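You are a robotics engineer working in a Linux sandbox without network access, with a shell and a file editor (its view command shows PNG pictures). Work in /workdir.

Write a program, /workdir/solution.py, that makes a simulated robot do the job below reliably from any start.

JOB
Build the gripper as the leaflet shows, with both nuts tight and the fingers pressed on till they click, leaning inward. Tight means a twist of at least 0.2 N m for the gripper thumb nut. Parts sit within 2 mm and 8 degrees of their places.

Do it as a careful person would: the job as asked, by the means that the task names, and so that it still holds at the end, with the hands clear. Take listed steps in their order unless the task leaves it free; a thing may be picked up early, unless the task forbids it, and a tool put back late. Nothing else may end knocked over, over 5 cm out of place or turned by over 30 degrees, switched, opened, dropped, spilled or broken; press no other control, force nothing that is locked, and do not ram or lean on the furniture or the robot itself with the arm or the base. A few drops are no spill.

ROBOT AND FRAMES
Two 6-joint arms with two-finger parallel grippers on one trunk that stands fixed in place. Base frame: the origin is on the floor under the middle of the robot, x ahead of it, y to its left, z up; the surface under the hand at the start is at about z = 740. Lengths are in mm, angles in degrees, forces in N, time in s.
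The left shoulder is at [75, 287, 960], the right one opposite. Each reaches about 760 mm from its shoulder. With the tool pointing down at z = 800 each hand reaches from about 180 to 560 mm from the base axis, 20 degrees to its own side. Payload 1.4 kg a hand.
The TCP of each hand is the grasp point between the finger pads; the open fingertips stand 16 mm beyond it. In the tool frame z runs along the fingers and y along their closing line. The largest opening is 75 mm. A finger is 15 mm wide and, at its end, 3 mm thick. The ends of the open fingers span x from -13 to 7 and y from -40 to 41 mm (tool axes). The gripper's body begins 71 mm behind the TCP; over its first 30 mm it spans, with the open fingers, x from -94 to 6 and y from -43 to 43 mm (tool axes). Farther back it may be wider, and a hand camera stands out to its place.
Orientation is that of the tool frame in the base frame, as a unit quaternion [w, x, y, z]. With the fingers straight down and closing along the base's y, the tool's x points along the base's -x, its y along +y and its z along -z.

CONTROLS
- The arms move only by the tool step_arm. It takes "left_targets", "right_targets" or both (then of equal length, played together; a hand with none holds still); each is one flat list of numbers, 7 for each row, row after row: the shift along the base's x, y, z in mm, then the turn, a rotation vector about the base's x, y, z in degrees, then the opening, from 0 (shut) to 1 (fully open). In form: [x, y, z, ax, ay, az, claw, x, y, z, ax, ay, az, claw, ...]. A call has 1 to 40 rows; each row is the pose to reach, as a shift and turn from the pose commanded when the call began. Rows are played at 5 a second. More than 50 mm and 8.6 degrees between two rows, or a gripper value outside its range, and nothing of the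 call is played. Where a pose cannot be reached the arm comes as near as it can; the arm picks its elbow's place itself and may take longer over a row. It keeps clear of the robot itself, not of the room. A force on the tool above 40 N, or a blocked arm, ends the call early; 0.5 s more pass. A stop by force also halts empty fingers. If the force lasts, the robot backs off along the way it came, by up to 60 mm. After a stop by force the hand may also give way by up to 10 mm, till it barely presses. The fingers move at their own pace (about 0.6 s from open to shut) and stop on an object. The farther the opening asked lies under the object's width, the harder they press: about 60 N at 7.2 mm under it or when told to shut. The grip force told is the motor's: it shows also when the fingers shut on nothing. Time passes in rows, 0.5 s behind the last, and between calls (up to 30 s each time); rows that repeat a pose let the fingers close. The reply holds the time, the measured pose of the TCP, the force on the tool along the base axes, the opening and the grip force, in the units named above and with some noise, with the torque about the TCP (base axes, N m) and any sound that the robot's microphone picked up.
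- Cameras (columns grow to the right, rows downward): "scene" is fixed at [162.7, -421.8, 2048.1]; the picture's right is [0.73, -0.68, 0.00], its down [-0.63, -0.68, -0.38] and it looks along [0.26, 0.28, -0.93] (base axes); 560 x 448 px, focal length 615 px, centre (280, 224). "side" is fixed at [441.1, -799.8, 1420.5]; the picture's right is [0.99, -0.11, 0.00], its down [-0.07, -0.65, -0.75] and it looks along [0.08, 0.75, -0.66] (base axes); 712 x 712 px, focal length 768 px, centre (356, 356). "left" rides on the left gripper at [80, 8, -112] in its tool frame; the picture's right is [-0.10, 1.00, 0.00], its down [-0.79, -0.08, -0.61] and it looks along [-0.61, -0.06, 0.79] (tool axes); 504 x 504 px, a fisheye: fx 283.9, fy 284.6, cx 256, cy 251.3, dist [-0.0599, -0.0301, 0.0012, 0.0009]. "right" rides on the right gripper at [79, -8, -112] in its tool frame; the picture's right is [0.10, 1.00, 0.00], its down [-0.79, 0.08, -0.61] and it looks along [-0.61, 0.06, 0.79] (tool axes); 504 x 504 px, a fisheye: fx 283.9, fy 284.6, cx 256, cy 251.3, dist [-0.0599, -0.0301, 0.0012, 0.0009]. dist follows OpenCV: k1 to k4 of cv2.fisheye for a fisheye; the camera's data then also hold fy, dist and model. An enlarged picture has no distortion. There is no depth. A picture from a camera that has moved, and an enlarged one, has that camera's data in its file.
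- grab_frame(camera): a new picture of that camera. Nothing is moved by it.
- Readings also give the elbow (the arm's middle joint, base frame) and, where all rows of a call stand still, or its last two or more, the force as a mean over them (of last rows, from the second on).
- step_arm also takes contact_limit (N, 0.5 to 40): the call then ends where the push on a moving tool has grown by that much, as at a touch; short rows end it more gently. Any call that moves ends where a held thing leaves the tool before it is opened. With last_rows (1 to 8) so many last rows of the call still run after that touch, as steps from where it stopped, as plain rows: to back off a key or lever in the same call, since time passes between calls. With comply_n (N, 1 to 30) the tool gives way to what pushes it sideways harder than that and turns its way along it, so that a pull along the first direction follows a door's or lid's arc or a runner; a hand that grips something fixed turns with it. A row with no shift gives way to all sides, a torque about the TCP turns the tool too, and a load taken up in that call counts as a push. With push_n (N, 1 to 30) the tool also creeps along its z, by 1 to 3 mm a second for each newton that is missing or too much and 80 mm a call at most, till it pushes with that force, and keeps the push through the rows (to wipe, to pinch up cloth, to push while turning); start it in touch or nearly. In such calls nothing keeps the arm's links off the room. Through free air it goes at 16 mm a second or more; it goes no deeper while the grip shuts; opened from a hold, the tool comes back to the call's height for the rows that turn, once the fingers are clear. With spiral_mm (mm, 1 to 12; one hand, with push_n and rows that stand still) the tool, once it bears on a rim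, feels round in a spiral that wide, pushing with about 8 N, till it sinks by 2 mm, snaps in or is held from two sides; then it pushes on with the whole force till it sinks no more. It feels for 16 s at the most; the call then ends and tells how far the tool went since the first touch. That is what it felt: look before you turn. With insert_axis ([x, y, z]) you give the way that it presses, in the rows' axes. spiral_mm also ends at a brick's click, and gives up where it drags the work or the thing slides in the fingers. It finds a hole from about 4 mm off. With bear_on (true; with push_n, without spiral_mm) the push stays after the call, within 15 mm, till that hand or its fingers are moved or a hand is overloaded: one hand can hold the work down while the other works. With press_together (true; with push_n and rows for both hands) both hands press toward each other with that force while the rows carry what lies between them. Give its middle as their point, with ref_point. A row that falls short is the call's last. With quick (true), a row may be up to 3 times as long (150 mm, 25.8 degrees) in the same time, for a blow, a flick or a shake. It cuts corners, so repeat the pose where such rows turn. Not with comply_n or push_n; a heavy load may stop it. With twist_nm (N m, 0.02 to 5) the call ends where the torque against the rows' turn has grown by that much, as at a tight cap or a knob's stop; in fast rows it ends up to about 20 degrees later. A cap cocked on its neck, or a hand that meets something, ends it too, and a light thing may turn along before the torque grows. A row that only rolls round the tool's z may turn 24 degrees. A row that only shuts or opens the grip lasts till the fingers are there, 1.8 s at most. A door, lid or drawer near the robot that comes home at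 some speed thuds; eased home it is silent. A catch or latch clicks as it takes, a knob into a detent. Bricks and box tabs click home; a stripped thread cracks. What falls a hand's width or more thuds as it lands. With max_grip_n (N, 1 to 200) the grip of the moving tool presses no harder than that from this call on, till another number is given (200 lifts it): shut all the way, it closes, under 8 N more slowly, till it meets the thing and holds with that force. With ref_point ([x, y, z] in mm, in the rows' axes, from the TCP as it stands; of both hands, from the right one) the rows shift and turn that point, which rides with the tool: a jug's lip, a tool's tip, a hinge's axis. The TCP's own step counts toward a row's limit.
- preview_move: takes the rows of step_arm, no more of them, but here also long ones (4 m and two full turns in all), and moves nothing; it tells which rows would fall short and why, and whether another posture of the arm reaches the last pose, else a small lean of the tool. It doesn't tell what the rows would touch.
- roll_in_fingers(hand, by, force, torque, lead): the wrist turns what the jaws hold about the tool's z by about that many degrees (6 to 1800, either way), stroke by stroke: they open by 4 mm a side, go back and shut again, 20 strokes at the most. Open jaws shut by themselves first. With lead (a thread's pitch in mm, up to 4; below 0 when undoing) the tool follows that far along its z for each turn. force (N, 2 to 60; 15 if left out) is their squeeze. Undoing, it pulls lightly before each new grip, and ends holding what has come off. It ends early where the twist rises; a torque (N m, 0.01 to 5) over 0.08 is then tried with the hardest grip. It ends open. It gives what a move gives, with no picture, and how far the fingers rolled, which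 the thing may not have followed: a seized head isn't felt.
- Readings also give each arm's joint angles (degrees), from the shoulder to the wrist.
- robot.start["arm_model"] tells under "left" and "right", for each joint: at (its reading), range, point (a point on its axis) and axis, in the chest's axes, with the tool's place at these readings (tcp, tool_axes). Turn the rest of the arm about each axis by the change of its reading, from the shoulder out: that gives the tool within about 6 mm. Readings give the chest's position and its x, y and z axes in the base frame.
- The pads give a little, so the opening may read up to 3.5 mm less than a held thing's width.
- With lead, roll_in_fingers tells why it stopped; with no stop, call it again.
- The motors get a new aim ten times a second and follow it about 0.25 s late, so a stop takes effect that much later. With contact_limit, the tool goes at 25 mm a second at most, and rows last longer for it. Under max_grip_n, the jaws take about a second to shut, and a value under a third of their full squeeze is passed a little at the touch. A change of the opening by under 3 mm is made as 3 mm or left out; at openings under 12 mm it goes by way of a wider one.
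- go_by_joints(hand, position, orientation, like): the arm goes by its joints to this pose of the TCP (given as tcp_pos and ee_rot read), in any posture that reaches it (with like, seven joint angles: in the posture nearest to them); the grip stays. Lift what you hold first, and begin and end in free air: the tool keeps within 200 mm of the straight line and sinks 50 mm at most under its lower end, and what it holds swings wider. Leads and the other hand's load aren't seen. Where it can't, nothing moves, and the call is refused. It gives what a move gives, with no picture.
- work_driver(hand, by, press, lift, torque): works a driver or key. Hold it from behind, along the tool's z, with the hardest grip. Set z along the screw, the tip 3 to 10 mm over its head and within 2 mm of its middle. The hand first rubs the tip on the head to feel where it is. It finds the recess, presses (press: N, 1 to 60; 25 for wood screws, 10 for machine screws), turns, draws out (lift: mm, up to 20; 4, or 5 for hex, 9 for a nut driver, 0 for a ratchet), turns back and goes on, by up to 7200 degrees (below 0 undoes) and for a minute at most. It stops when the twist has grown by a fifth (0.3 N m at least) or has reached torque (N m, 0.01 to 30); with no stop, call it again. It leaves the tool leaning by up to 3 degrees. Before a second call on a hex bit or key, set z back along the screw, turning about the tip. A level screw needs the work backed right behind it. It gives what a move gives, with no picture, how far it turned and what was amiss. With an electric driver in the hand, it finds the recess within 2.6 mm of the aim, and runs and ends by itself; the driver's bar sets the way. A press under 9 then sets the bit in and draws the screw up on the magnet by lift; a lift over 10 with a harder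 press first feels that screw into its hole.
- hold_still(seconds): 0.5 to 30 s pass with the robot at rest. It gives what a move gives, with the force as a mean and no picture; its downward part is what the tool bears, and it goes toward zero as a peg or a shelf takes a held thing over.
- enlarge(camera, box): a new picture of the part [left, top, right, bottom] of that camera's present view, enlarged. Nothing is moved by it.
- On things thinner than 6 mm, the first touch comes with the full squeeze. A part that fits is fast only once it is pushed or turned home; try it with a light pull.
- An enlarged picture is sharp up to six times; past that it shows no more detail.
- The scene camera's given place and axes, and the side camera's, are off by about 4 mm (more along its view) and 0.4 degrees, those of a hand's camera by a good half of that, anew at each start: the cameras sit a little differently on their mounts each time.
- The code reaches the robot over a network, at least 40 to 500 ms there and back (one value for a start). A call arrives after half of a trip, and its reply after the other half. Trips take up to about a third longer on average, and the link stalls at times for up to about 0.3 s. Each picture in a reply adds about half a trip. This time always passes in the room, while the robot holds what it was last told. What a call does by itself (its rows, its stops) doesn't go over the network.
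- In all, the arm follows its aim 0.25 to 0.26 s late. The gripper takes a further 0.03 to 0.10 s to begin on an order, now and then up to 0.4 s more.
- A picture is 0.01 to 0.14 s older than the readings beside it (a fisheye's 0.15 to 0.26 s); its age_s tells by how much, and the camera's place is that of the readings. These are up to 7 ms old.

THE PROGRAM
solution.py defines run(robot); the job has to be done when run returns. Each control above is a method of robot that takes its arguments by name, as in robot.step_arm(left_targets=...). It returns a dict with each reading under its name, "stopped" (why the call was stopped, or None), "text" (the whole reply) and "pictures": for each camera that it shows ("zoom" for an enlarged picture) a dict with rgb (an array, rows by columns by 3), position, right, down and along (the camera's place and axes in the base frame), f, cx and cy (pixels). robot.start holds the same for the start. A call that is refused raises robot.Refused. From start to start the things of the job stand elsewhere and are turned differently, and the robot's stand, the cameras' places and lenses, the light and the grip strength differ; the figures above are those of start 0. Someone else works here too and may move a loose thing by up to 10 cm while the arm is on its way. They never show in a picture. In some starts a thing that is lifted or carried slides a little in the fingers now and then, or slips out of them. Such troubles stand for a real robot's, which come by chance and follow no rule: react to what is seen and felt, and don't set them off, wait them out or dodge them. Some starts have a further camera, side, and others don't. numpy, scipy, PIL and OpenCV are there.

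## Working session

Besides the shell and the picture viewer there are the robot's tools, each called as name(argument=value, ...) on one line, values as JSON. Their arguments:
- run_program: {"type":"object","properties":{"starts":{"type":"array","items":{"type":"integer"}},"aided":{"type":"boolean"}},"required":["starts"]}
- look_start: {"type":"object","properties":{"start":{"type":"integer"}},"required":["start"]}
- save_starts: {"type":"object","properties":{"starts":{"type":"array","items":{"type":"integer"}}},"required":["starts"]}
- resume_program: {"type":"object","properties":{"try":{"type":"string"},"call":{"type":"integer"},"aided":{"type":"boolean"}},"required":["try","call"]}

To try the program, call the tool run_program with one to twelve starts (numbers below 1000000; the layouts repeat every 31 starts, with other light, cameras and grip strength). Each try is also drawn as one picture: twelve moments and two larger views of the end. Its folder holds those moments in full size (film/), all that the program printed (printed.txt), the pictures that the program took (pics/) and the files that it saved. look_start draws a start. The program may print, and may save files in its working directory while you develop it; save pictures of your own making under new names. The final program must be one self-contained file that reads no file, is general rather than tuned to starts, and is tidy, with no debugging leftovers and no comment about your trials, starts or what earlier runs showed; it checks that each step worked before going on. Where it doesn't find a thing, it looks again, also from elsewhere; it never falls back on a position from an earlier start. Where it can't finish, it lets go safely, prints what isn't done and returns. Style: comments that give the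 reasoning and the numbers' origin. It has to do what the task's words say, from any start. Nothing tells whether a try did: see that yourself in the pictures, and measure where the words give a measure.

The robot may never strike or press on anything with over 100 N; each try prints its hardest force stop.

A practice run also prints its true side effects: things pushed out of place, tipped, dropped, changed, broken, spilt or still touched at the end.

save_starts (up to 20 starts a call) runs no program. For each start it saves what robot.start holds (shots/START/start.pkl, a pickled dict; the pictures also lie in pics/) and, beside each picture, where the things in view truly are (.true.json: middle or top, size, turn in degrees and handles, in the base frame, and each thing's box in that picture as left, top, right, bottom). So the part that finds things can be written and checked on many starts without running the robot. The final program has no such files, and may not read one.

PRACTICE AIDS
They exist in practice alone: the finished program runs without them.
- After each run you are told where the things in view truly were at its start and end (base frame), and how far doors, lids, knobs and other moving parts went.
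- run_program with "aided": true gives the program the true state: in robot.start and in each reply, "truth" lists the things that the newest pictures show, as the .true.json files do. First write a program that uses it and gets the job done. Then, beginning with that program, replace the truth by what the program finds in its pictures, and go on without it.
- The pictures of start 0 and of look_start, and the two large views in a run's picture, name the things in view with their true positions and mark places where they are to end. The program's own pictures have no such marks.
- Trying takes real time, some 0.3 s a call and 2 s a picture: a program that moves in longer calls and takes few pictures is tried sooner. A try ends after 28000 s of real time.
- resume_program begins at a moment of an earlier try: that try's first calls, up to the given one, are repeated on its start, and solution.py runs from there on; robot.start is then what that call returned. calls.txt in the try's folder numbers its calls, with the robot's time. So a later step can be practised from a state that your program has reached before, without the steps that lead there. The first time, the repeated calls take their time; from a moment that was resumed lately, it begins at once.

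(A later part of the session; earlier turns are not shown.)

```bash
cd /workdir; cat src/g_arm.py src/k_skill.py
```

```text
from f_belief import *
# ---------------------------------------------------------------------------------------------
# An arm: where its tool truly is, and how to get it to a true pose in spite of soft joints
# ---------------------------------------------------------------------------------------------
class Trouble(Exception):
    """A step went wrong and has to be begun anew."""


class Slipped(Trouble):
    pass


class Stopped(Trouble):
    pass


def take_picture(robot, camera, box=None):
    if box is None:
        return Picture(robot.grab_frame(camera=camera)["pictures"][camera])
    return Picture(robot.enlarge(camera=camera, box=[float(round(v)) for v in box])["pictures"]["zoom"])


class Onlooker:
    """A camera that is fixed in the room."""

    def __init__(self, robot, name, belief):
        self.robot, self.name, self.lens = robot, name, Picture(robot.start["pictures"][name])
        self.camera = Frame(belief, None, self.lens.told, doubts(4, 4, 8, 0.4, 0.4, 0.4))

    def shoot(self, box=None):
        return take_picture(self.robot, self.name, box)

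    def zoom(self, points):
        size = self.lens.size
        pixels = self.lens.project(apply(inv(self.camera.pose), points))
        half = size / 2 * np.clip((np.ptp(pixels, axis=0) / size).max(), 1 / 6, 1)
        middle = np.clip((pixels.min(0) + pixels.max(0)) / 2, half, size - half)
        return self.shoot(np.r_[middle - half, middle + half])

    def tiles(self, points):
        """Pictures that together show these points with some 1.5 pixels to the mm."""
        ahead = apply(inv(self.camera.pose), points)
        pixels = self.lens.project(ahead)
        pixels = pixels[self.lens.shows(pixels, 0)]
        size = self.lens.size / np.clip(1.5 * np.median(ahead[:, 2]) / self.lens.focal[0], 1, 6)
        first = np.minimum(pixels.min(0), self.lens.size - size)
        last = np.maximum(pixels.max(0) - size, first)
        counts = np.ceil((last - first) / (0.94 * size)).astype(int) + 1
        corners = np.array(list(product(*map(np.linspace, first, last, counts))))
        return [self.shoot(np.r_[corner, corner + size]) for corner in corners
                if np.all((pixels >= corner) & (pixels <= corner + size), 1).any()]


WANDER = 0.04         # degrees: what the model of the flaws leaves unexplained in a joint
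PLAY = 0.15           # degrees: the usual backlash to either side
ROW_MM, ROW_DEGREES = 30.0, 7.0      # well within what a row may take
# The robot keeps its hands off its stand. As preview_move tells, that acts like a block that ends
# at this x and z, and like these balls round the hand: x, y, z in the tool frame, and radius.
STAND_X, STAND_Z = 174.0, 857.0
PARK_RADIUS = 230.0
HAND_BALLS = np.array([[-44, 0, -80, 58], [0, 0, 0, 28], [85, 0, -120, 10], [-44, 0, -165, 23]])


class Arm:
    def __init__(self, robot, hand, belief):
        self.robot, self.hand, self.belief = robot, hand, belief
        self.chain = Chain(robot.start, hand)
        self.side = 1 if hand == "left" else -1
        # The flaws, sized from camera views in many postures: each link is off by a millimetre or
        # two, each joint's zero by some degrees, and each joint sags under load and has backlash.
        links = [block_diag(doubts(1.3, 1.3, 1.3), doubts(0.3, 0.3, 0.3) + 3 ** 2 * np.outer(a, a))
                 for a in self.chain.axes]
        self.span = belief.add(block_diag(*links, doubts(1, 1, 1, 0.3, 0.3, 0.3),
                                          doubts(0.01, 0.1, 0.1, 0.4, 0.4, 0.4), doubts(*[PLAY] * 6)))
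        self.wander = belief.add(doubts(*[WANDER] * 6))
        self.lens = Picture(robot.start["pictures"][hand])
        self.mount = inv(self.chain.tool) @ self.lens.told
        self.camera = Frame(belief, self, self.mount, doubts(2.5, 2.5, 3, 0.3, 0.3, 0.3))
        self.q, self.aim = self.chain.at.copy(), self.chain.at.copy()
        self.slack = np.zeros(6)      # where each joint lies in its backlash, from -1 to 1
        self.width = self.opening = min(robot.start[hand + "_width"], MOST_OPENING)
        self.held_width, self.load = None, 0.0
        self.shyness = 20.0           # mm kept from the stand: the readings are off by that much
        self.reply, self.heard = robot.start, []
        self.set_park(0.0)

    def set_park(self, aside):
        """It waits over the mat, with the hand so many mm to the outside of its shoulder."""
        turn = rot(Z * self.side * np.degrees(np.arcsin(aside / PARK_RADIUS)))
        self.parked = pose(self.chain.shoulder * [1, 1, 0] + turn @ [PARK_RADIUS, 0, 990], turn @ rot(Y * 180))

    # ----- where the tool truly is

    def torques(self, q):
        """Gravity's torque on each joint in N m, from a rough guess of the links' masses in kg."""
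        links = self.chain.links(q)
        at = [link[:3, 3] / 1000 for link in links]
        masses = [(1, (at[1] + at[2]) / 2, 1.5), (2, (at[2] + at[3]) / 2, 1.0), (3, at[4], 0.5),
                  (4, at[5], 0.4), (5, apply(links[6], [-44, 0, -90]) / 1000, 0.8), (5, at[6], self.load)]
        moments = np.array([sum(kg * (where - at[j]) for last, where, kg in masses if last >= j)
                            for j in range(6)])
        axes = np.array([link[:3, :3] @ axis for link, axis in zip(links, self.chain.axes)])
        return np.sum(np.cross(moments, -9.81 * Z) * axes, 1)

    def links(self, q):
        flaws = self.belief.mean[self.span].reshape(9, 6)
        extra = flaws[7] * self.torques(q) + flaws[8] * self.slack + self.belief.mean[self.wander]
        return self.chain.links(q + extra, flaws[:7])

    @property
    def pose(self):
        return self.links(self.q)[-1]

    def rates(self, at):
        links, back = self.links(self.q), inv(at)
        joints = self.chain.jacobian(links, at)
        out = np.zeros((6, len(self.belief.mean)))
        out[:, self.span] = np.hstack([carried(back @ link) for link in links]
                                      + [joints * self.torques(self.q), joints * self.slack])
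        out[:, self.wander] = joints
        return out

    @property
    def offsets(self):
        """By how many degrees the joints truly stand beyond their readings."""
        return self.chain.inverse(self.pose)[0] - self.q

    def joints_for(self, tool):
        """The readings at which the tool is truly at that pose, or as near as the arm gets."""
        q = self.chain.inverse(tool)[0] - self.offsets
        low, high = (self.chain.limits + [1.5, -1.5]).T
        low[2] = 21      # the elbow is straight at 14 degrees
        for _ in range(4):
            q = np.clip(q, low, high)
            links = self.links(q)
            weights = np.array([1, 1, 1, 4, 4, 4.0])
            rates = self.chain.jacobian(links, links[-1]) * weights[:, None]
            miss = gap(np.eye(4), inv(links[-1]) @ tool) * weights
            q = q + np.linalg.solve(rates.T @ rates + 0.001 * np.eye(6), rates.T @ miss)
        return np.clip(q, low, high)

    def strain(self, tools, offsets=None):
        """A cost for tool poses near the stand or the end of a joint or of the reach; inf beyond."""
        q, bend = self.chain.inverse(tools)
        offsets = self.offsets if offsets is None else offsets
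        q, bend = q - offsets, np.minimum(bend, bend - offsets[2])
        room = np.minimum(q - self.chain.limits[:, 0], self.chain.limits[:, 1] - q).min(-1)
        balls = tools[..., ::2, :3] @ HAND_BALLS[:, :3].T + tools[..., ::2, 3:] - [[STAND_X], [STAND_Z]]
        spare = (np.linalg.norm(np.maximum(balls, 0), axis=-2) - HAND_BALLS[:, 3]).min(-1) - self.shyness
        cost = (np.maximum(34 - bend, 0) + np.maximum(14 - room, 0) + np.maximum(20 - spare, 0)) / 3
        # Folded up tighter than 135 degrees, the hand nears the arm's own base.
        # A hand with its wrist takes up some 105 mm to all sides of its TCP.
        apart = np.linalg.norm(tools[..., :2, 3] - self.other.parked[:2, 3], axis=-1)
        return np.where((bend > 16) & (bend < 135) & (room > 5) & (spare > 0) & (apart > 230), cost, np.inf)

    def take_joints(self, q):
        change = q - self.q
        self.q = q
        self.slack = np.clip(self.slack - change / PLAY, -1, 1)
        kept = np.exp(-np.abs(change) / 6 - norm(change) / 30)
        self.belief.fade(self.wander, kept, doubts(*WANDER * np.sqrt(1 - kept ** 2)))

    def read(self, reply):
        """The joint angles come rounded to 0.1 degree; the TCP's reading makes them finer."""
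        self.reply, self.width = reply, reply[self.hand + "_width"]
        self.heard += [line for line in reply["text"].splitlines() if line.startswith("heard")]
        w, x, y, z = reply[self.hand + "_ee_rot"]
        told = pose(reply[self.hand + "_tcp_pos"], Rotation.from_quat([x, y, z, w]).as_matrix())
        q = np.array(reply[self.hand + "_joint angles"], float)[JOINTS]
        links = self.chain.links(q)
        weights = 1 / np.array([0.08, 0.08, 0.08, 0.05, 0.05, 0.05])
        rates = self.chain.jacobian(links, links[-1]) * weights[:, None]
        miss = gap(np.eye(4), inv(links[-1]) @ told) * weights
        self.take_joints(q + np.linalg.solve(rates.T @ rates + np.eye(6) / 0.04 ** 2, rates.T @ miss))

    @property
    def force(self):
        return np.array(self.reply[self.hand + "_wrist_force"])

    @property
    def twist(self):
        """The torque on the tool about the upright."""
        return self.reply[self.hand + "_wrist_torque"][2]

    def shoot(self, box=None):
        picture = take_picture(self.robot, self.hand, box)
        q, bend = self.chain.inverse(picture.told @ inv(self.mount))
        if bend > 20:
            self.take_joints(q)
        return picture

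    def zoom(self, points):
        """A picture that is filled by these points of the room. From row 345 down the camera sees
        only its own hand, and near its rim the lens gives no enlargement."""
        size = self.lens.size
        pixels = np.clip(self.lens.project(apply(inv(self.camera.pose), points)), 60, (size[0] - 60, 345))
        half = np.clip(np.ptp(pixels, axis=0).max() / 2 + 14, 42, 190)
        middle = np.clip((pixels.min(0) + pixels.max(0)) / 2, half + 40, size - half - 40)
        return self.shoot(np.r_[middle - half, middle + half])

    # ----- moving

    def play(self, aims, opening=None, pace=1.0, rest=0, **options):
        """Leads the joints' aim through these, in rows as long as pace allows, and rests some rows."""
        if opening is not None:
            self.opening = float(np.clip(opening, 0, MOST_OPENING))
        path = [self.aim]
        for aim in aims:
            start = path[-1]
            tools = [self.chain.forward(start + (aim - start) * s) for s in (0, 0.25, 0.5, 0.75, 1)]
            longest = max(max(norm(g[:3]) / ROW_MM, norm(g[3:]) / ROW_DEGREES)
                          for g in map(gap, tools, tools[1:]))
            count = max(1, int(np.ceil(4 * longest / pace)))
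            path += [start + (aim - start) * (k + 1) / count for k in range(count)]
        path = path[1:] + path[-1:] * rest
        if pace > 1:
            options["quick"] = True
        for first in range(0, len(path), 40):
            rows, origin = path[first:first + 40], self.chain.forward(self.aim)
            targets = [float(v) for q in rows
                       for v in (*gap(origin, self.chain.forward(q)), self.opening / MOST_OPENING)]
            self.read(self.robot.step_arm(**{self.hand + "_targets": targets}, **options))
            is_short = "out of reach" in self.reply["text"]
            self.aim = self.q.copy() if self.reply["stopped"] or is_short else rows[-1]
            # The pads give by up to 3.5 mm.
            if self.held_width and self.width < max(self.held_width - 5, self.held_width / 4):
                raise Slipped("it slipped out of the fingers")
            if self.reply["stopped"]:
                raise Stopped(f"the {self.hand} arm was stopped: {self.reply['stopped']}")
            if is_short:
                self.shyness += 10
                raise Trouble(f"the {self.hand} arm doesn't reach there")

    def follow(self, tools, **options):
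        """Moves the aim as the tool would have to move, which keeps the lead that the joints'
        friction takes up."""
        self.play([self.aim + self.joints_for(tool) - self.q for tool in tools], **options)

    def glide(self, tool, **options):
        """To a true pose along a straight line."""
        start = self.pose
        way = gap(start, tool)
        count = int(np.ceil(max(norm(way[:3]) / 12, norm(way[3:]) / 5, 1)))
        self.follow([moved(start, way * (k + 1) / count) for k in range(count)], **options)

    def miss(self, tool, way=Z):
        """What is left to a pose: how far down against that way, and the rest. Turns under 0.3
        degrees are let be: the wrist sticks that much."""
        miss = gap(self.pose, tool)
        left = -miss[2] / way[2]
        return left, np.r_[miss[:3] + left * way, miss[3:] - np.clip(miss[3:], -0.3, 0.3)]

    def nudge(self, down, aside, way=Z):
        """One short step of the aim. Returns how far the tool went down."""
        here = self.pose
        self.follow([moved(here, aside * [0.6, 0.6, 0.6, 0.4, 0.4, 0.4] - np.r_[down * way, 0, 0, 0])])
        return here[2, 3] - self.pose[2, 3]

    def approach(self, tool, within, way=Z):
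        """Down through free air to a pose, steering by the readings. It never turns back, for at
        each turn the joints stick over some 10 mm of aim; and it keeps higher while it is off."""
        idle, pressed = 0, 0.0
        for _ in range(30):
            left, aside = self.miss(tool, way)
            off = max(norm(aside[:3]), 0.7 * norm(aside[3:]))
            if left < 1.0 and (off < within or idle >= 5 and off < within + 1.5):
                return
            if pressed > 24 or idle > 12:
                break
            idle += left < 1.0
            down = np.clip(min(0.5 * left + 0.6, left - 0.5 * (off - within)), 0, 8)
            pressed = max(0.0, pressed + down - 2.5 * max(self.nudge(down, aside, way), 0))
        self.ease(pressed)
        raise Trouble(f"something is in the {self.hand} hand's way")

    def lower(self, tool, patience, step=1.5, play=0.0, way=Z):
        """Goes down to a pose in short steps, or till the tool bears on something. It doesn't steer
        against misses smaller than play.

        Force readings drown in the joints' friction, so a touch is told by the aim running ahead
        by patience mm (about 1 N each). Returns by how much it did, or 0 if the pose was reached."""
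        pressed = 0.0
        while pressed < patience:
            left, aside = self.miss(tool, way)
            if left < 0.3:
                return 0.0
            aside[:3] *= max(0.0, 1 - play / max(norm(aside[:3]), 1e-9))
            down = min(step, max(1.5, 0.5 * left), left + 0.4)
            pressed = max(0.0, pressed + down - 2.5 * max(self.nudge(down, aside, way), -0.1))
        return pressed

    def ease(self, pressed, keep=0.0):
        """Takes back the push that lower has left."""
        if pressed > keep:
            self.follow([shifted(self.pose, Z * (pressed - keep))])
        return min(pressed, keep)

    def relax(self, lead):
        """Gives the joints' aim this lead over their readings."""
        self.play([self.q + lead])

    def circle(self, radius, twist=0.0):
        """Leads the aim once round a level circle and back, rocking it about the upright."""
        here = self.pose
        sizes = [0.6] + [1.0] * 9 + [0.6, 0.0]
        angles = np.radians(45 * np.arange(len(sizes)))
        self.follow([moved(here, size * np.r_[radius * np.cos(a), radius * np.sin(a), 0, 0, 0,
                                              twist * np.sin(1.5 * a)]) for size, a in zip(sizes, angles)])

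    def open(self, opening):
        self.held_width, self.load = None, 0.0
        self.play([self.aim], opening, rest=1, max_grip_n=200)

    def shut(self, force):
        self.play([self.aim], 0, rest=2, max_grip_n=force)


from j_plan import *
# ---------------------------------------------------------------------------------------------
# Skills: look, pick up, put down, fit in
# ---------------------------------------------------------------------------------------------
LEAST_QUALITY = 0.42      # a part that is there gets 0.46 or more, bare ground under 0.3
HARDEST_GRIP = 200
SLIDING = ("slider", "finger", "tip")


def in_axes(place, matrix):
    """A 6 x 6 matrix that is given in the axes of that pose, in the room's axes."""
    axes = carried(pose(turn=place[:3, :3]))
    return axes @ matrix @ axes.T


def corners_of(thing, grow=0.0):
    shape = thing.shape
    return apply(thing.pose, shape.middle + (shape.half + grow) * list(product((-1, 1), repeat=3)))


def doubt_between(scene, arm, thing):
    """One sigma in mm of where the thing is, as the hand's camera sees it."""
    rates = scene.relation(arm.camera, thing)[1][:3]
    return float(np.sqrt(np.linalg.eigvalsh(rates @ scene.belief.cov @ rates.T)[-1]))


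def park(scene, arm):
    """Out to its own side, clear of the other arm's work and of the scene camera's view."""
    if norm(gap(arm.pose, arm.parked)[:3]) > 40:
        travel(scene, arm, arm.parked)


def spot(scene, arm, thing, stray=None, least=0.3):
    """Measures a thing that lies loose."""
    margin = min(3 * doubt_between(scene, arm, thing), 40) + (6 if stray is None else 16)
    picture = arm.zoom(corners_of(thing, margin))
    if not scene.measure(arm.camera, [picture], thing, scene.children(thing), stray, least):
        thing.distrust()
        raise NotSeen(f"the {thing.name} isn't where it was")


def check_grip(scene, arm, thing, picture=None):
    """Measures how the thing lies in the jaws. It can only have slid along the pads."""
    slide = thing.in_own_axes(in_axes(arm.pose, doubts(3, 0.05, 3, 0.3, 6, 0.3)), arm.pose[:3, 3])
    picture = picture or arm.zoom(corners_of(thing, 8))
    if not scene.measure(arm.camera, [picture], thing, stray=slide):
        raise NotSeen(f"the {thing.name} isn't seen in the jaws")


def grip(scene, transfer):
    arm, thing = transfer.arm, transfer.thing
    park(scene, arm.other)

    def tool():
        return thing.pose @ transfer.alike @ transfer.grasp

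    opening = best_opening(tool(), transfer.width, scene.obstacles(thing))[0]
    out = way_out(tool())
    beside = corners_of(thing)[:, 2].max() - lowest(tool(), opening)[0]
    travel(scene, arm, within_reach(arm, shifted(tool(), out * (beside + 22))), opening)
    spot(scene, arm, thing, thing.sliding(6, 8), LEAST_QUALITY)
    margin = (opening - transfer.width) / 2
    arm.approach(shifted(tool(), out * (beside + 5)), margin / 4, out)
    spot(scene, arm, thing)
    if beside > 12:
        arm.approach(shifted(tool(), out * 6), margin / 4, out)
        spot(scene, arm, thing)
    arm.approach(shifted(tool(), out * 3), 0.7, out)
    if arm.lower(tool(), 9, way=out):
        thing.distrust()
        raise Trouble(f"the jaws didn't get down beside the {thing.name}")
    arm.shut(thing.kind.force)
    if not -4.5 < arm.width - transfer.width < 2:
        thing.distrust()
        raise Trouble(f"the jaws shut to {arm.width:.1f} mm on the {thing.name}")
    # The pads square the thing up and centre it; of a lean they may take out any share.
    held = thing.pose @ transfer.alike
    tool_now = arm.pose
    pinch, axis = apply(held, transfer.pinch), held[:3, :3] @ transfer.axis
    axis = axis * np.sign(axis @ tool_now[:3, 1])
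    squaring = np.degrees(np.cross(axis, tool_now[:3, 1])) @ tool_now[:3, :3]
    lean = abs(squaring[0])
    held = turned(held, tool_now[:3, :3] @ (squaring * [0.5, 0, 1]), pinch)
    held = shifted(held, tool_now[:3, 1] * ((tool_now[:3, 3] - pinch) @ tool_now[:3, 1]))
    to_thing = carried(pose(pinch - held[:3, 3], tool_now[:3, :3]))
    thing.hand_over(arm, held, to_thing @ np.diag([1, 0, 1, 0.3, 1, 0]) @ np.linalg.inv(to_thing),
                    to_thing @ doubts(0.25, 0.15, 0.25, 0.4 + lean / 2, 1.0, 0.4) @ to_thing.T)
    arm.held_width, arm.load = arm.width, thing.kind.mass


def lift(scene, arm, thing):
    """Straight up till it is free, also of the body's studs."""
    for _ in range(4):
        rise(arm, 30)
        check_grip(scene, arm, thing)
        if thing is scene.body or clearance([(thing.shape, thing.pose)], [(scene.body.shape, scene.body.pose)]) > 4:
            break


def rise(arm, by):
    start = arm.pose
    out = way_out(start)
    # A rising tool is drawn some 3 mm toward the shoulder, so the first steps are steered.
    for height in (4, 9, 16, 26):
        if height < by:
            arm.glide(shifted(start, out * height))
    arm.glide(within_reach(arm, shifted(start, out * by)))


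def let_go(arm, opening, height):
    arm.open(opening)
    rise(arm, height)


def release(scene, arm, thing, parent, place, kept, doubt):
    """Lets go of the thing, which comes to rest at that place, and rises clear of it."""
    opening = best_opening(arm.pose, arm.held_width + 1, scene.obstacles(thing))[0]
    beside = corners_of(thing)[:, 2].max() - lowest(arm.pose, opening)[0]
    thing.hand_over(parent, place, kept, doubt)
    let_go(arm, opening, beside + 20)


def resting(thing, place, floor):
    """The pose in which a thing that is let go at this place comes to lie."""
    kind = thing.kind
    ups = np.vstack([(rest @ kind.alike)[:, 2, :3] for rest in kind.rests])
    up = place[:3, :3] @ ups[(ups @ place[2, :3]).argmax()]
    corners = apply(place, thing.shape.corners)
    foot = corners[corners[:, 2] < corners[:, 2].min() + 0.5].mean(0)
    place = turned(place, unit(np.cross(up, Z)) * angle_between(up, Z), foot)
    return shifted(place, Z * (floor - apply(place, thing.shape.corners)[:, 2].min()))


def set_down(scene, arm, thing, place):
    """On the mat."""
    def tool():
        held = place @ inv(thing.local)
        under = min(apply(place, thing.shape.corners)[:, 2].min(), lowest(held, arm.width + 8)[0] - 1)
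        return shifted(held, Z * (MAT_Z - under))

    travel(scene, arm, shifted(tool(), Z * 25), pace=0.8)
    check_grip(scene, arm, thing)
    arm.approach(shifted(tool(), Z * 6), 1.5)
    arm.ease(arm.lower(shifted(tool(), 1.5 * Z), 9, play=1) or arm.lower(shifted(tool(), -6 * Z), 3.5, play=1))
    lies = resting(thing, thing.pose, MAT_Z)
    release(scene, arm, thing, None, lies, np.diag([1, 1, 0, 0, 0, 1]), doubts(1, 1, 0.05, 0.05, 0.05, 2))
    spot(scene, arm, thing, thing.sliding(5, 10), LEAST_QUALITY)


def put_aside(scene, arm, thing):
    """On a free spot of the mat, by feel alone: it may not lie in the jaws as it is thought to."""
    lift_by = top_of_body(scene) + 15 - corners_of(thing)[:, 2].min()
    if thing is not scene.body and norm((thing.pose - scene.body.pose)[:2, 3]) < 170 and lift_by > 0:
        rise(arm, lift_by)
    here = arm.pose
    under = here[2, 3] - min(apply(thing.pose, thing.shape.corners)[:, 2].min(), lowest(here, arm.width + 8)[0])
    tools = np.array([level(*spot, MAT_Z + under, yaw) @ pose(turn=here[:3, :3])
                      for spot in free_spots(scene, thing) for yaw in range(-180, 180, 20)])
    costs = arm.strain(tools) + [norm(gap(here, tool) * [1, 1, 0, 2, 2, 2]) / 100 for tool in tools]
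    tool = tools[costs.argmin()]
    travel(scene, arm, shifted(tool, Z * 35), pace=0.8)
    arm.ease(arm.lower(shifted(tool, -5 * Z), 8, 3, 1.5))


def top_of_body(scene):
    return max(corners_of(t)[:, 2].max() for t in (scene.body, *scene.children(scene.body)))


def survey_body(scene, arm):
    """Measures all that is built so far, and then each part that can run along the guide."""
    body = scene.body
    parts = scene.children(body)
    picture = arm.zoom(np.vstack([corners_of(t, 10) for t in (body, *parts)]))
    if not scene.measure(arm.camera, [picture], body, parts, body.sliding(5, 5), loose=0.05):
        body.lose()
        raise NotSeen("the body isn't where it was")
    for part in parts:
        if part.name in SLIDING:
            scene.measure(arm.camera, [picture], part, stray=along_guide(scene, part, 2), loose=0.05)


def along_guide(scene, part, mm):
    way = np.r_[scene.body.pose[:3, 0] @ part.pose[:3, :3], 0, 0, 0]
    return mm ** 2 * np.outer(way, way)


def sight(scene, arm, thing, seat, mouth):
    """Measures the held thing and its mate in one picture. mouth is where they meet."""
    body, mate = scene.body, seat.mate
    points = np.vstack([corners_of(thing, 4), mouth + 26 * np.array(list(product((-1, 1), repeat=3)))])
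    picture = arm.zoom(points)
    check_grip(scene, arm, thing, picture)
    scene.measure(arm.camera, [picture], body, scene.children(body), loose=0.1 * (mate is not body))
    if mate is not body:
        mate.blur(along_guide(scene, mate, 0.3 * (mate.name in SLIDING)))
        scene.measure(arm.camera, [picture], mate)


def line_up(scene, arm, thing, seat):
    """Brings the held thing just over its mate."""
    def tool(height):
        return shifted(seat.pose @ inv(thing.local), Z * height)

    # From beside the seat the held thing hides little, and two lines of sight give the height.
    entry, aside = seat.entry, unit(tool(0)[:3, 1] * [1, 1, 0])
    aside = min((aside, -aside), key=lambda way: arm.strain(shifted(tool(entry + 30), 55 * way)))
    over = max(top_of_body(scene) - seat.pose[2, 3], entry) + 18
    travel(scene, arm, within_reach(arm, shifted(tool(over), 55 * aside)), pace=0.8)
    survey_body(scene, arm)
    check_grip(scene, arm, thing)
    arm.glide(tool(over))
    for height, within in ((entry + 14, 1.5), (entry + 4, 0.6)):
        arm.approach(tool(height), within)
        sight(scene, arm, thing, seat, seat.pose[:3, 3] + Z * entry)
    arm.approach(tool(entry + 2), 0.35)


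def height_after_touch(scene, arm, thing, seat):
    """Looks how far the held thing is over its seat. A touch may have shifted it and the body."""
    thing.blur(thing.in_own_axes(in_axes(arm.pose, doubts(0.4, 0.05, 0.8, 0.3, 1.5, 0.3)), arm.pose[:3, 3]))
    scene.body.blur(scene.body.sliding(0.3, 0.3))
    sight(scene, arm, thing, seat, thing.pose[:3, 3])
    note("touched", thing.name, gap(seat.pose, thing.pose))
    return seat.miss(thing)[2]


def slip_in(scene, arm, thing, seat):
    """Lowers the lined-up thing with a light push till it is deep enough. Where it catches, the
    hand feels round in wider and wider circles. The push stays."""
    for radius in (1.5, 2.5, 3.5, 5, 0):
        pressed = arm.lower(shifted(seat.pose @ inv(thing.local), Z * (seat.entry - 3.5)), 6)
        if not pressed:
            # From here on the mate guides it.
            inside = shifted(arm.pose, -Z * seat.miss(thing)[2])
            pressed = (arm.lower(shifted(inside, 2 * Z), 10, 3.5, 0.5)
                       or arm.lower(shifted(inside, -4 * Z), 5, play=0.5))
        if height_after_touch(scene, arm, thing, seat) < seat.enough:
            return True
        if radius:
            arm.circle(radius, 2.0)
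            arm.ease(pressed, keep=2)
    return False


def fit_in(scene, arm, thing, seat):
    """Tells the lead of the joints' aim at which the hand bears on nothing."""
    for _ in range(3):
        if not seat.guides(thing):
            line_up(scene, arm, thing, seat)
        free = arm.aim - arm.q
        if slip_in(scene, arm, thing, seat):
            return free
        arm.relax(free)
        rise(arm, seat.entry + 20 - seat.miss(thing)[2])
    raise Trouble(f"the {thing.name} doesn't go in")


def press_home(arm, most, has_clicked):
    """Pushes harder and harder, keeping the tool upright, till it clicks or most N are reached."""
    start = arm.pose
    arm.shut(HARDEST_GRIP)
    for _ in range(25):
        was_home = has_clicked()
        arm.nudge(4, arm.miss(start)[1])
        note("press", arm.force[2], gap(start, arm.pose), arm.width)
        if was_home or arm.force[2] > most:
            break


def note(*words):
    pass
```

```bash
cd /workdir; cat src/m_job.py
```

```text
from l_find import *
# ---------------------------------------------------------------------------------------------
# The job
# ---------------------------------------------------------------------------------------------
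BENCH = (320.0, 0.0)      # here both hands reach all of the gripper with their tools upright
SLIDER_X = 26.0           # where the leaflet shows the sliders' posts
THREAD, PITCH = 7.4, 1.25      # a nut rests this far over the cover till its thread takes
# The leaflet's steps in their order: the part, how many, what it goes on, its place in the frame of
# that, how far over this place the two first meet, and the most N that it is pressed on with.
STEPS = [("servo", 1, "body", (-10, 0, 16), 24, 0),
         ("spacer", 2, "body", (STUD_X, 0, 40), 48.3, 0),
         ("frame", 1, "body", (0, 0, 52), 36.3, 0),
         ("pinion", 1, "servo", (10, 0, 42), 10.5, 0),
         ("slider", 2, "frame", (0, 0, 6), 10.5, 0),
         ("cover", 1, "body", (0, 0, 68.6), 20.2, 0),
         ("nut", 2, "body", (STUD_X, 0, 74.6 + THREAD), 13.7 - THREAD, 0),
         ("finger", 2, "slider", (0, 0, 18), 12.8, 32),
         ("tip", 2, "finger", (-8, 0, 36), 21, 22)]


class Seat:
    """The place of one part. side tells the body's two ends apart; part is what has been put there."""

    def __init__(self, scene, side, name, mate, offset, entry, push):
        self.scene, self.side, self.name, self.mate_name = scene, side, name, mate
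        self.offset, self.entry, self.push = np.array(offset, float), entry, push
        # From this height a part drops home by itself, or is guided well enough to be pressed on.
        self.enough = entry - 4 if push else min(4.5, entry - 3)
        self.alike, self.part, self.arm, self.has_clicked, self.turned = np.eye(4), None, None, False, 0.0

    def built(self, name, side=1):
        return (self.scene.seats.get((name, side)) or self.scene.seats[name, 1]).part

    @property
    def mate(self):
        return self.scene.body if self.mate_name == "body" else self.built(self.mate_name, self.side)

    @property
    def plain(self):
        body, mate = self.scene.body.pose, self.mate.pose
        if self.mate_name == "body":
            return body @ pose(self.offset * [self.side, 1, 1])
        if self.name == "pinion":
            # Square to the frame, its teeth take the sliders just where they belong.
            return pose(apply(mate, self.offset), self.built("frame").pose[:3, :3])
        if self.name == "slider":
            guide = mate @ level(*self.offset, 180 * (mate[:3, 0] @ body[:3, 0] * self.side < 0))
            gear = inv(guide) @ self.built("pinion").pose
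            # The first one's teeth go between the pinion's, whose pitch circle has a radius of 12;
            # the second has to mirror the first.
            out = (SLIDER_X - 12 * np.radians(wrap(yaw_of(gear), 22.5)) if self.side > 0
                   else gear[0, 3] - (inv(guide) @ self.built("slider").pose)[0, 3])
            return guide @ level(gear[0, 3] + out, 0, 0)
        return mate @ pose(self.offset)

    @property
    def pose(self):
        return self.plain @ self.alike

    @property
    def alikes(self):
        return [alike for alike in KINDS[self.name].alike if alike[2, 2] > 0]

    def miss(self, thing):
        return thing.pose[:3, 3] - self.plain[:3, 3]

    def guides(self, thing):
        """Whether the thing is far enough in to go nowhere else."""
        return norm(self.miss(thing)[:2]) < 2 and self.miss(thing)[2] < self.entry - 3.5


def orient(scene, arm):
    """At first the hand may be 30 mm from where it is read. A wide view of all things ties it to them."""
    tray = scene.trays[arm.side < 0]
    park(scene, arm.other)
    for x, z in ((400, 960), (470, 890)):
        turn = rot(Z * 20 * arm.side * (z < 900)) @ rot(Y * 170)
        travel(scene, arm, within_reach(arm, pose((x, 0.8 * tray.pose[1, 3], z), turn)), MOST_OPENING)
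        if not scene.measure(arm.camera, [arm.shoot()], tray, scene.things, loose=1.0, least=0.2):
            raise NotSeen("the trays aren't seen from the hand")


def get_ready(scene):
    first = scene.onlookers[0]
    places = guess_trays(first, first.shoot())
    middle = np.mean([place[1, 3] for place in places])
    # A wall stands 600 mm to the left of the trays' middle, and a forearm needs 150 mm.
    scene.fixtures = KEEP_OUT + [(WALL, level(0, middle + 585, MAT_Z))]
    for arm in scene.arms:
        arm.set_park(np.clip(arm.side * middle + 450 - abs(arm.chain.shoulder[1]), 40, 175))
    survey(scene)
    for arm in scene.arms:
        scene.calibrate_mount(arm)
        orient(scene, arm)


def bring(scene, name, goals, rise):
    """Gets a loose part into a hand that can take it to one of the goals. Tells the last transfer."""
    things = [thing for thing in scene.children(None) if thing.name == name]
    if not things:
        raise NotSeen(f"no {name} is seen")
    # One that has come to lie on the body has to go first.
    things = [thing for thing in things if corners_of(thing)[:, 2].min() > MAT_Z + 20] or things
    for _ in range(5):
        transfers = [plan(scene, thing, goals, rise) for thing in things]
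        transfer = min(filter(None, transfers), key=lambda transfer: transfer.cost, default=None)
        if transfer is None:
            for thing in things:
                thing.lose()
            raise Trouble(f"neither hand can take the {name}")
        thing, things = transfer.thing, [transfer.thing]
        note("PLAN", thing.name, transfer.arm.hand, "cost", transfer.cost, "width", transfer.width, "goal", transfer.goal, "tilt", tilt_of(thing.pose @ transfer.alike @ transfer.grasp), tilt_of(transfer.place @ transfer.grasp))
        grip(scene, transfer)
        lift(scene, transfer.arm, thing)
        if transfer.goal is not None:
            return transfer
        set_down(scene, transfer.arm, thing, transfer.place)
    raise Trouble(f"the {name} doesn't come to lie as planned")


def fetch_body(scene):
    """Sets it on the bench, if it isn't there and can still be gripped from above."""
    body = scene.body
    is_there = norm(body.pose[:2, 3] - BENCH) < 35 and abs(wrap(yaw_of(body.pose) - 90, 180)) < 25
    if body.is_lost or not is_there and not any(part.name == "finger" for part in scene.children(body)):
        transfer = bring(scene, "body", [level(*BENCH, MAT_Z, yaw) for yaw in (90, -90)], 10)
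        set_down(scene, transfer.arm, body, transfer.place)


def take(scene, seat):
    transfer = bring(scene, seat.name, [seat.plain @ alike for alike in seat.alikes], seat.entry)
    seat.arm, seat.alike, seat.has_clicked = transfer.arm, seat.alikes[transfer.goal], False
    mark(scene, "held " + seat.name)
    return transfer.thing


def take_again(scene, seat):
    """Grips the part where it has stuck."""
    thing = seat.part
    transfer = plan(scene, thing, [seat.plain @ alike for alike in seat.alikes], 0)
    if transfer is None:
        raise Trouble(f"neither hand can take the {seat.name}")
    grip(scene, transfer)
    seat.part, seat.arm = None, transfer.arm
    check_grip(scene, seat.arm, thing)
    seat.alike = min(seat.alikes, key=lambda alike: norm(gap(seat.plain @ alike, thing.pose)[3:]))
    return thing


def put_in(scene, seat, thing):
    arm = seat.arm
    arm.heard.clear()

    def has_clicked():
        seat.has_clicked |= any("snap" in line or "click" in line for line in arm.heard)
        return seat.has_clicked

    free = fit_in(scene, arm, thing, seat)
    if seat.push:
        press_home(arm, seat.push, has_clicked)
        has_clicked()
    arm.relax(free)
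    seat.part = thing
    release(scene, arm, thing, scene.body, seat.pose, np.zeros((6, 6)), doubts(0.3, 0.3, 0.2, 0.3, 0.3, 0.5))


def look_at_seat(scene, seat, unlike=None):
    """Measures the part in its seat; with unlike, from another side than that tool pose does."""
    arm, thing = seat.arm, seat.part
    if unlike is not None or norm((arm.pose - seat.pose)[:2, 3]) > 50:
        park(scene, arm.other)
        tool = viewpoint(arm, seat.pose[:3, 3], top_of_body(scene) + JAW_END + 22, unlike)
        travel(scene, arm, arm.pose if tool is None else tool, MOST_OPENING)
    survey_body(scene, arm)
    stray = doubts(0.3, 0.3, max(4, seat.entry / 3), 1.5, 1.5, 1.5) + along_guide(scene, thing, 2 * (seat.name in SLIDING))
    picture = arm.zoom(corners_of(thing, 22))
    return scene.measure(arm.camera, [picture], thing, stray=stray, least=LEAST_QUALITY)


def is_seated(scene, seat):
    """The job allows 2 mm. One view can't tell a rise from a shift, so a doubtful one gets a second."""
    thing, is_seen = seat.part, False
    for unlike, most in ((None, 1.0), (seat.arm.pose, 1.5)):
        is_seen |= bool(look_at_seat(scene, seat, unlike))
        miss = seat.miss(thing)
        note("BUILT", thing.name, is_seen, gap(seat.pose, thing.pose), seat.has_clicked)
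        # A slider may run with the pinion, but the second must not be a tooth (4.7 mm) off the first.
        if is_seen and miss[2] < most and norm(miss[:2]) < (4 if seat.name == "slider" and seat.side > 0 else 2.3):
            return True
    if not is_seen:
        seat.part = None
        thing.lose()
        raise NotSeen(f"the {seat.name} isn't seen in its place")
    return False


def build_in(scene, seat):
    if seat.part is None:
        put_in(scene, seat, take(scene, seat))
    for tries_left in (2, 1, 0):
        # A finger that looks home but wasn't heard to click gets one more push.
        if is_seated(scene, seat) and (seat.name != "finger" or seat.has_clicked or tries_left < 2):
            return
        if tries_left:
            thing = take_again(scene, seat)
            if not seat.guides(thing):
                lift(scene, seat.arm, thing)
            put_in(scene, seat, thing)
    raise Trouble(f"the {seat.name} doesn't sit right")


# ----- the nuts

def nut_grip(seat, yaw, height):
    """The upright tool with its jaws' ends that far over a nut's seat."""
    return level(*seat.plain[:3, 3], yaw) @ pose((PAD_X, 0, height + JAW_END), rot(Y * 180))


def stroke_range(seat):
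    """The yaws at the two ends of the longest clockwise stroke that the arm can make there."""
    yaws = np.arange(0, -720, -5.0)
    fine = seat.arm.strain(np.array([nut_grip(seat, yaw, 8) for yaw in yaws])) < 2
    runs = np.split(np.arange(len(yaws)), np.flatnonzero(np.diff(fine)) + 1)
    longest = max(runs, key=lambda run: len(run) * fine[run[0]])
    if not fine[longest[0]] or len(longest) < 12:
        raise Trouble("the hand can't turn the nut there")
    return yaws[longest[0]], max(yaws[longest[-1]], yaws[longest[0]] - 240)


def turn_nut(seat, by, pace=1.0, **options):
    """Clockwise about the stud. Tells if the twist stopped it."""
    arm = seat.arm
    start, count = arm.pose, int(np.ceil(by / (0.9 * ROW_DEGREES * pace)))
    try:
        arm.follow([shifted(turned(start, -Z * angle, seat.plain[:3, 3]), -Z * PITCH * angle / 360)
                    for angle in np.linspace(0, by, count + 1)[1:]], pace=pace, **options)
    except Stopped:
        return True
    finally:
        seat.turned += wrap(yaw_of(start) - yaw_of(arm.pose) - 130) + 130
    return False


def start_nut(scene, seat):
    """Sets a nut on its stud and gives it the first turn while the push lasts."""
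    nut = take(scene, seat)
    first, last = stroke_range(seat)
    seat.alike = min(seat.alikes, key=lambda alike: norm(gap(seat.plain @ alike @ inv(nut.local),
                                                             nut_grip(seat, first - 8, 0))[3:]))
    free = fit_in(scene, seat.arm, nut, seat)
    seat.turned = 0.0
    turn_nut(seat, first - last - 16)
    seat.arm.relax(free)
    seat.part = nut
    nut.hand_over(scene.body, shifted(seat.plain, -0.5 * Z), np.zeros((6, 6)), doubts(0.1, 0.1, 1, 0.3, 0.3, 0.01))


def regrip_nut(scene, seat, first):
    """Opens, swings back to the yaw first, and shuts on the nut again."""
    arm, nut, body = seat.arm, seat.part, scene.body
    over = seat.miss(nut)[2] + 16
    if norm((arm.pose - nut.pose)[:2, 3]) > 15:
        park(scene, arm.other)
        travel(scene, arm, nut_grip(seat, first, over + 15), 40)
        survey_body(scene, arm)
    else:
        arm.open(40)
        arm.glide(shifted(arm.pose, Z * 12))
        back = (first + 30 - (yaw_of(arm.pose) - 180)) % 360 - 30
        yaws = np.linspace(first - back, first, int(abs(back) / (1.8 * ROW_DEGREES)) + 2)[1:]
        arm.follow([nut_grip(seat, yaw, over) for yaw in yaws], pace=2)
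    nut.blur(doubts(0.01, 0.01, 0.5, 0.01, 0.01, 0.01))
    body.blur(body.sliding(1, 1))
    picture = arm.zoom(corners_of(nut, 25))
    rest = [thing for thing in scene.children(body) if thing is not nut]
    if not scene.measure(arm.camera, [picture], body, rest, body.sliding(3, 3), loose=0.1):
        raise NotSeen("the body isn't seen under the nut")
    if not scene.measure(arm.camera, [picture], nut, stray=doubts(0.01, 0.01, 2, 0.01, 0.01, 0.01)):
        seat.part = None
        nut.lose()
        raise NotSeen("the nut isn't seen on its stud")
    arm.approach(nut_grip(seat, first, seat.miss(nut)[2] + 5), 1.5)
    arm.shut(HARDEST_GRIP)
    note("NUT", seat.miss(nut), "body", body.pose[:2, 3], yaw_of(body.pose), arm.width)
    if not 20 < arm.width < 28:
        raise Trouble("the jaws missed the nut")


def tighten(seat):
    """Turns in short steps. The wrist's friction reads as 0.1 N m, so the 0.2 N m that are asked
    for are safely passed at 0.36; from about 0.5 on the whole gripper turns on the mat."""
    twists = []
    while len(twists) < 16 and not (len(twists) > 2 and np.mean(twists[-3:]) > 0.48):
        turn_nut(seat, 3)
        twists.append(seat.arm.twist)
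        note("more", seat.turned, seat.arm.twist, seat.arm.force)
    return np.convolve(twists, np.ones(3) / 3, "valid").max() > 0.36


def screw_on(scene, seat):
    if seat.part is None:
        start_nut(scene, seat)
    arm, is_snug = seat.arm, False
    first, last = stroke_range(seat)
    for _ in range(int(12 * 360 / (first - last))):      # twice the six turns that it takes
        mark(scene, "stroke")
        regrip_nut(scene, seat, first)
        if is_snug:
            free = arm.aim - arm.q
            is_tight = tighten(seat)
            arm.relax(free)
            if is_tight:
                break
            is_snug = False
        else:
            is_snug = turn_nut(seat, first - last, 2, twist_nm=0.25)
            # A stop before the last turn comes from the arm's own friction.
            is_snug &= seat.turned > 5 * 360 or seat.miss(seat.part)[2] < 2.5 - THREAD
            is_snug |= seat.turned > 7 * 360
            note("stroke", is_snug, seat.turned, arm.twist, arm.force)
    else:
        raise Trouble("the nut doesn't get tight")
    let_go(arm, 40, 35)
    look_at_seat(scene, seat)
    note("NUT END", seat.miss(seat.part), seat.turned, "body", scene.body.pose[:2, 3], yaw_of(scene.body.pose))
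    if seat.turned < 5 * 360 and seat.miss(seat.part)[2] > 1.5 - THREAD:
        raise Trouble("the nut is tight before it is down")


# ----- the last look

def centre_fingers(scene, seat):
    """Pressing on may have run the sliders along their guide. The jaws serve as a gauge: they shut
    on the two tips from outside, or open between them, to the width that these should have."""
    arm, body = seat.arm, scene.body
    tips = [seat.built("tip", side) for side in (1, -1)]
    tip_x = SLIDER_X + seat.offset[0]

    def tool(flip, height):
        return body.pose @ level(0, 0, tips[0].local[2, 3] + 26 + height, flip) @ pose(
            (PAD_X, 0, JAW_END), rot(Y * 180))

    flip = min((90, -90), key=lambda flip: arm.strain(tool(flip, 25)))
    for tries_left in (2, 1, 0):
        park(scene, arm.other)
        travel(scene, arm, tool(flip, 25), MOST_OPENING)
        survey_body(scene, arm)
        picture = arm.zoom(np.vstack([corners_of(tip, 15) for tip in tips]))
        for tip in tips:
            tip.blur(along_guide(scene, tip, 1))
            scene.measure(arm.camera, [picture], tip)
        off = np.mean([abs(tip.local[0, 3]) for tip in tips]) - tip_x
        note("CENTRE", off, [tip.local[:3, 3] for tip in tips])
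        if abs(off) < (0.8 if tries_left else 1.5):
            return
        if tries_left:
            # A tip is 13.6 mm thick, and a jaw 3.4 mm where it meets one.
            gauge = 2 * tip_x + 13.6 if off > 0 else 2 * tip_x - 13.6 - 2 * 3.4
            clear = gauge + 2 * off + 6 * np.sign(off)
            arm.open(clear)
            arm.approach(tool(flip, 4), 0.5)
            arm.approach(tool(flip, -7), 0.4)
            arm.open(gauge)
            let_go(arm, gauge + 6 * np.sign(off), 30)
            for part in scene.children(body):
                if part.name in SLIDING:
                    part.nominal = shifted(part.nominal, -X * off * np.sign(part.local[0, 3]))
    raise Trouble("the sliders don't sit at their places")


# ----- when something goes wrong

def clear_hand(scene, arm):
    """Puts down what the hand still holds, opens it and takes it up."""
    for thing in scene.children(arm):
        for _ in range(3):
            try:
                arm.play([arm.aim], rest=3)
                put_aside(scene, arm, thing)
                break
            except Slipped:
                break
            except Trouble as trouble:
                print(f"  ({trouble})")
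        arm.open(arm.held_width + 12 if arm.held_width else arm.opening)
        seats = [seat for seat in scene.seats.values() if seat.name == thing.name and seat.arm is arm
                 and seat.part is None and norm(seat.miss(thing)[:2]) < 3]
        if seats:
            # Right over its seat, it may well have dropped into it.
            seats[0].part = thing
            thing.hand_over(scene.body, seats[0].pose, np.zeros((6, 6)), doubts(0.3, 0.3, 0.2, 0.3, 0.3, 0.5))
        else:
            thing.lose()
    if norm(gap(arm.pose, arm.parked)[:3]) > 40:
        let_go(arm, max(arm.opening, arm.width + 12), max(885 - lowest(arm.pose, arm.width)[0], 10))
        if scene.lost and not scene.trays[0].is_lost:
            arm.open(MOST_OPENING)
            search_from_hand(scene, arm)


def insist(scene, step, *arguments):
    """Does a step. After trouble it clears the hands, looks at all things anew and begins again."""
    troubles = (Trouble, scene.robot.Refused)
    for tries_left in range(5, -1, -1):
        try:
            return step(scene, *arguments)
        except troubles as trouble:
            print(trouble)
            note("TROUBLE", trouble)
            mark(scene, "trouble")
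        for remedy in (*(partial(clear_hand, arm=arm) for arm in scene.arms), survey):
            try:
                remedy(scene)
            except troubles as trouble:
                print(f"  ({trouble})")
                note("TROUBLE2", trouble)
    raise Trouble("it failed six times")


def mount(scene, seat):
    search_with_hands(scene)
    fetch_body(scene)
    (screw_on if seat.name == "nut" else build_in)(scene, seat)


def park_both(scene):
    for arm in scene.arms:
        park(scene, arm)


def agenda(scene):
    for name, count, *how in STEPS:
        for side in (1, -1)[:count]:
            scene.seats.setdefault((name, side), Seat(scene, side, name, *how))
    return ([("finding the parts", get_ready)]
            + [(f"{name} {1 + (side < 0)}", mount, seat) for (name, side), seat in scene.seats.items()]
            + [("centring the sliders", centre_fingers, scene.seats["tip", -1]), ("parking the hands", park_both)])


def work(scene, first=0):
    steps = agenda(scene)
    for number, (label, *step) in list(enumerate(steps))[first:]:
        mark(scene, "step %d %s" % (number, label))
        try:
            insist(scene, *step)
        except Trouble:
            print("Not done:", ", ".join(label for label, *_ in steps[number:-1]))
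            return
    print("The gripper is built.")


def mark(scene, label):
    pass
```

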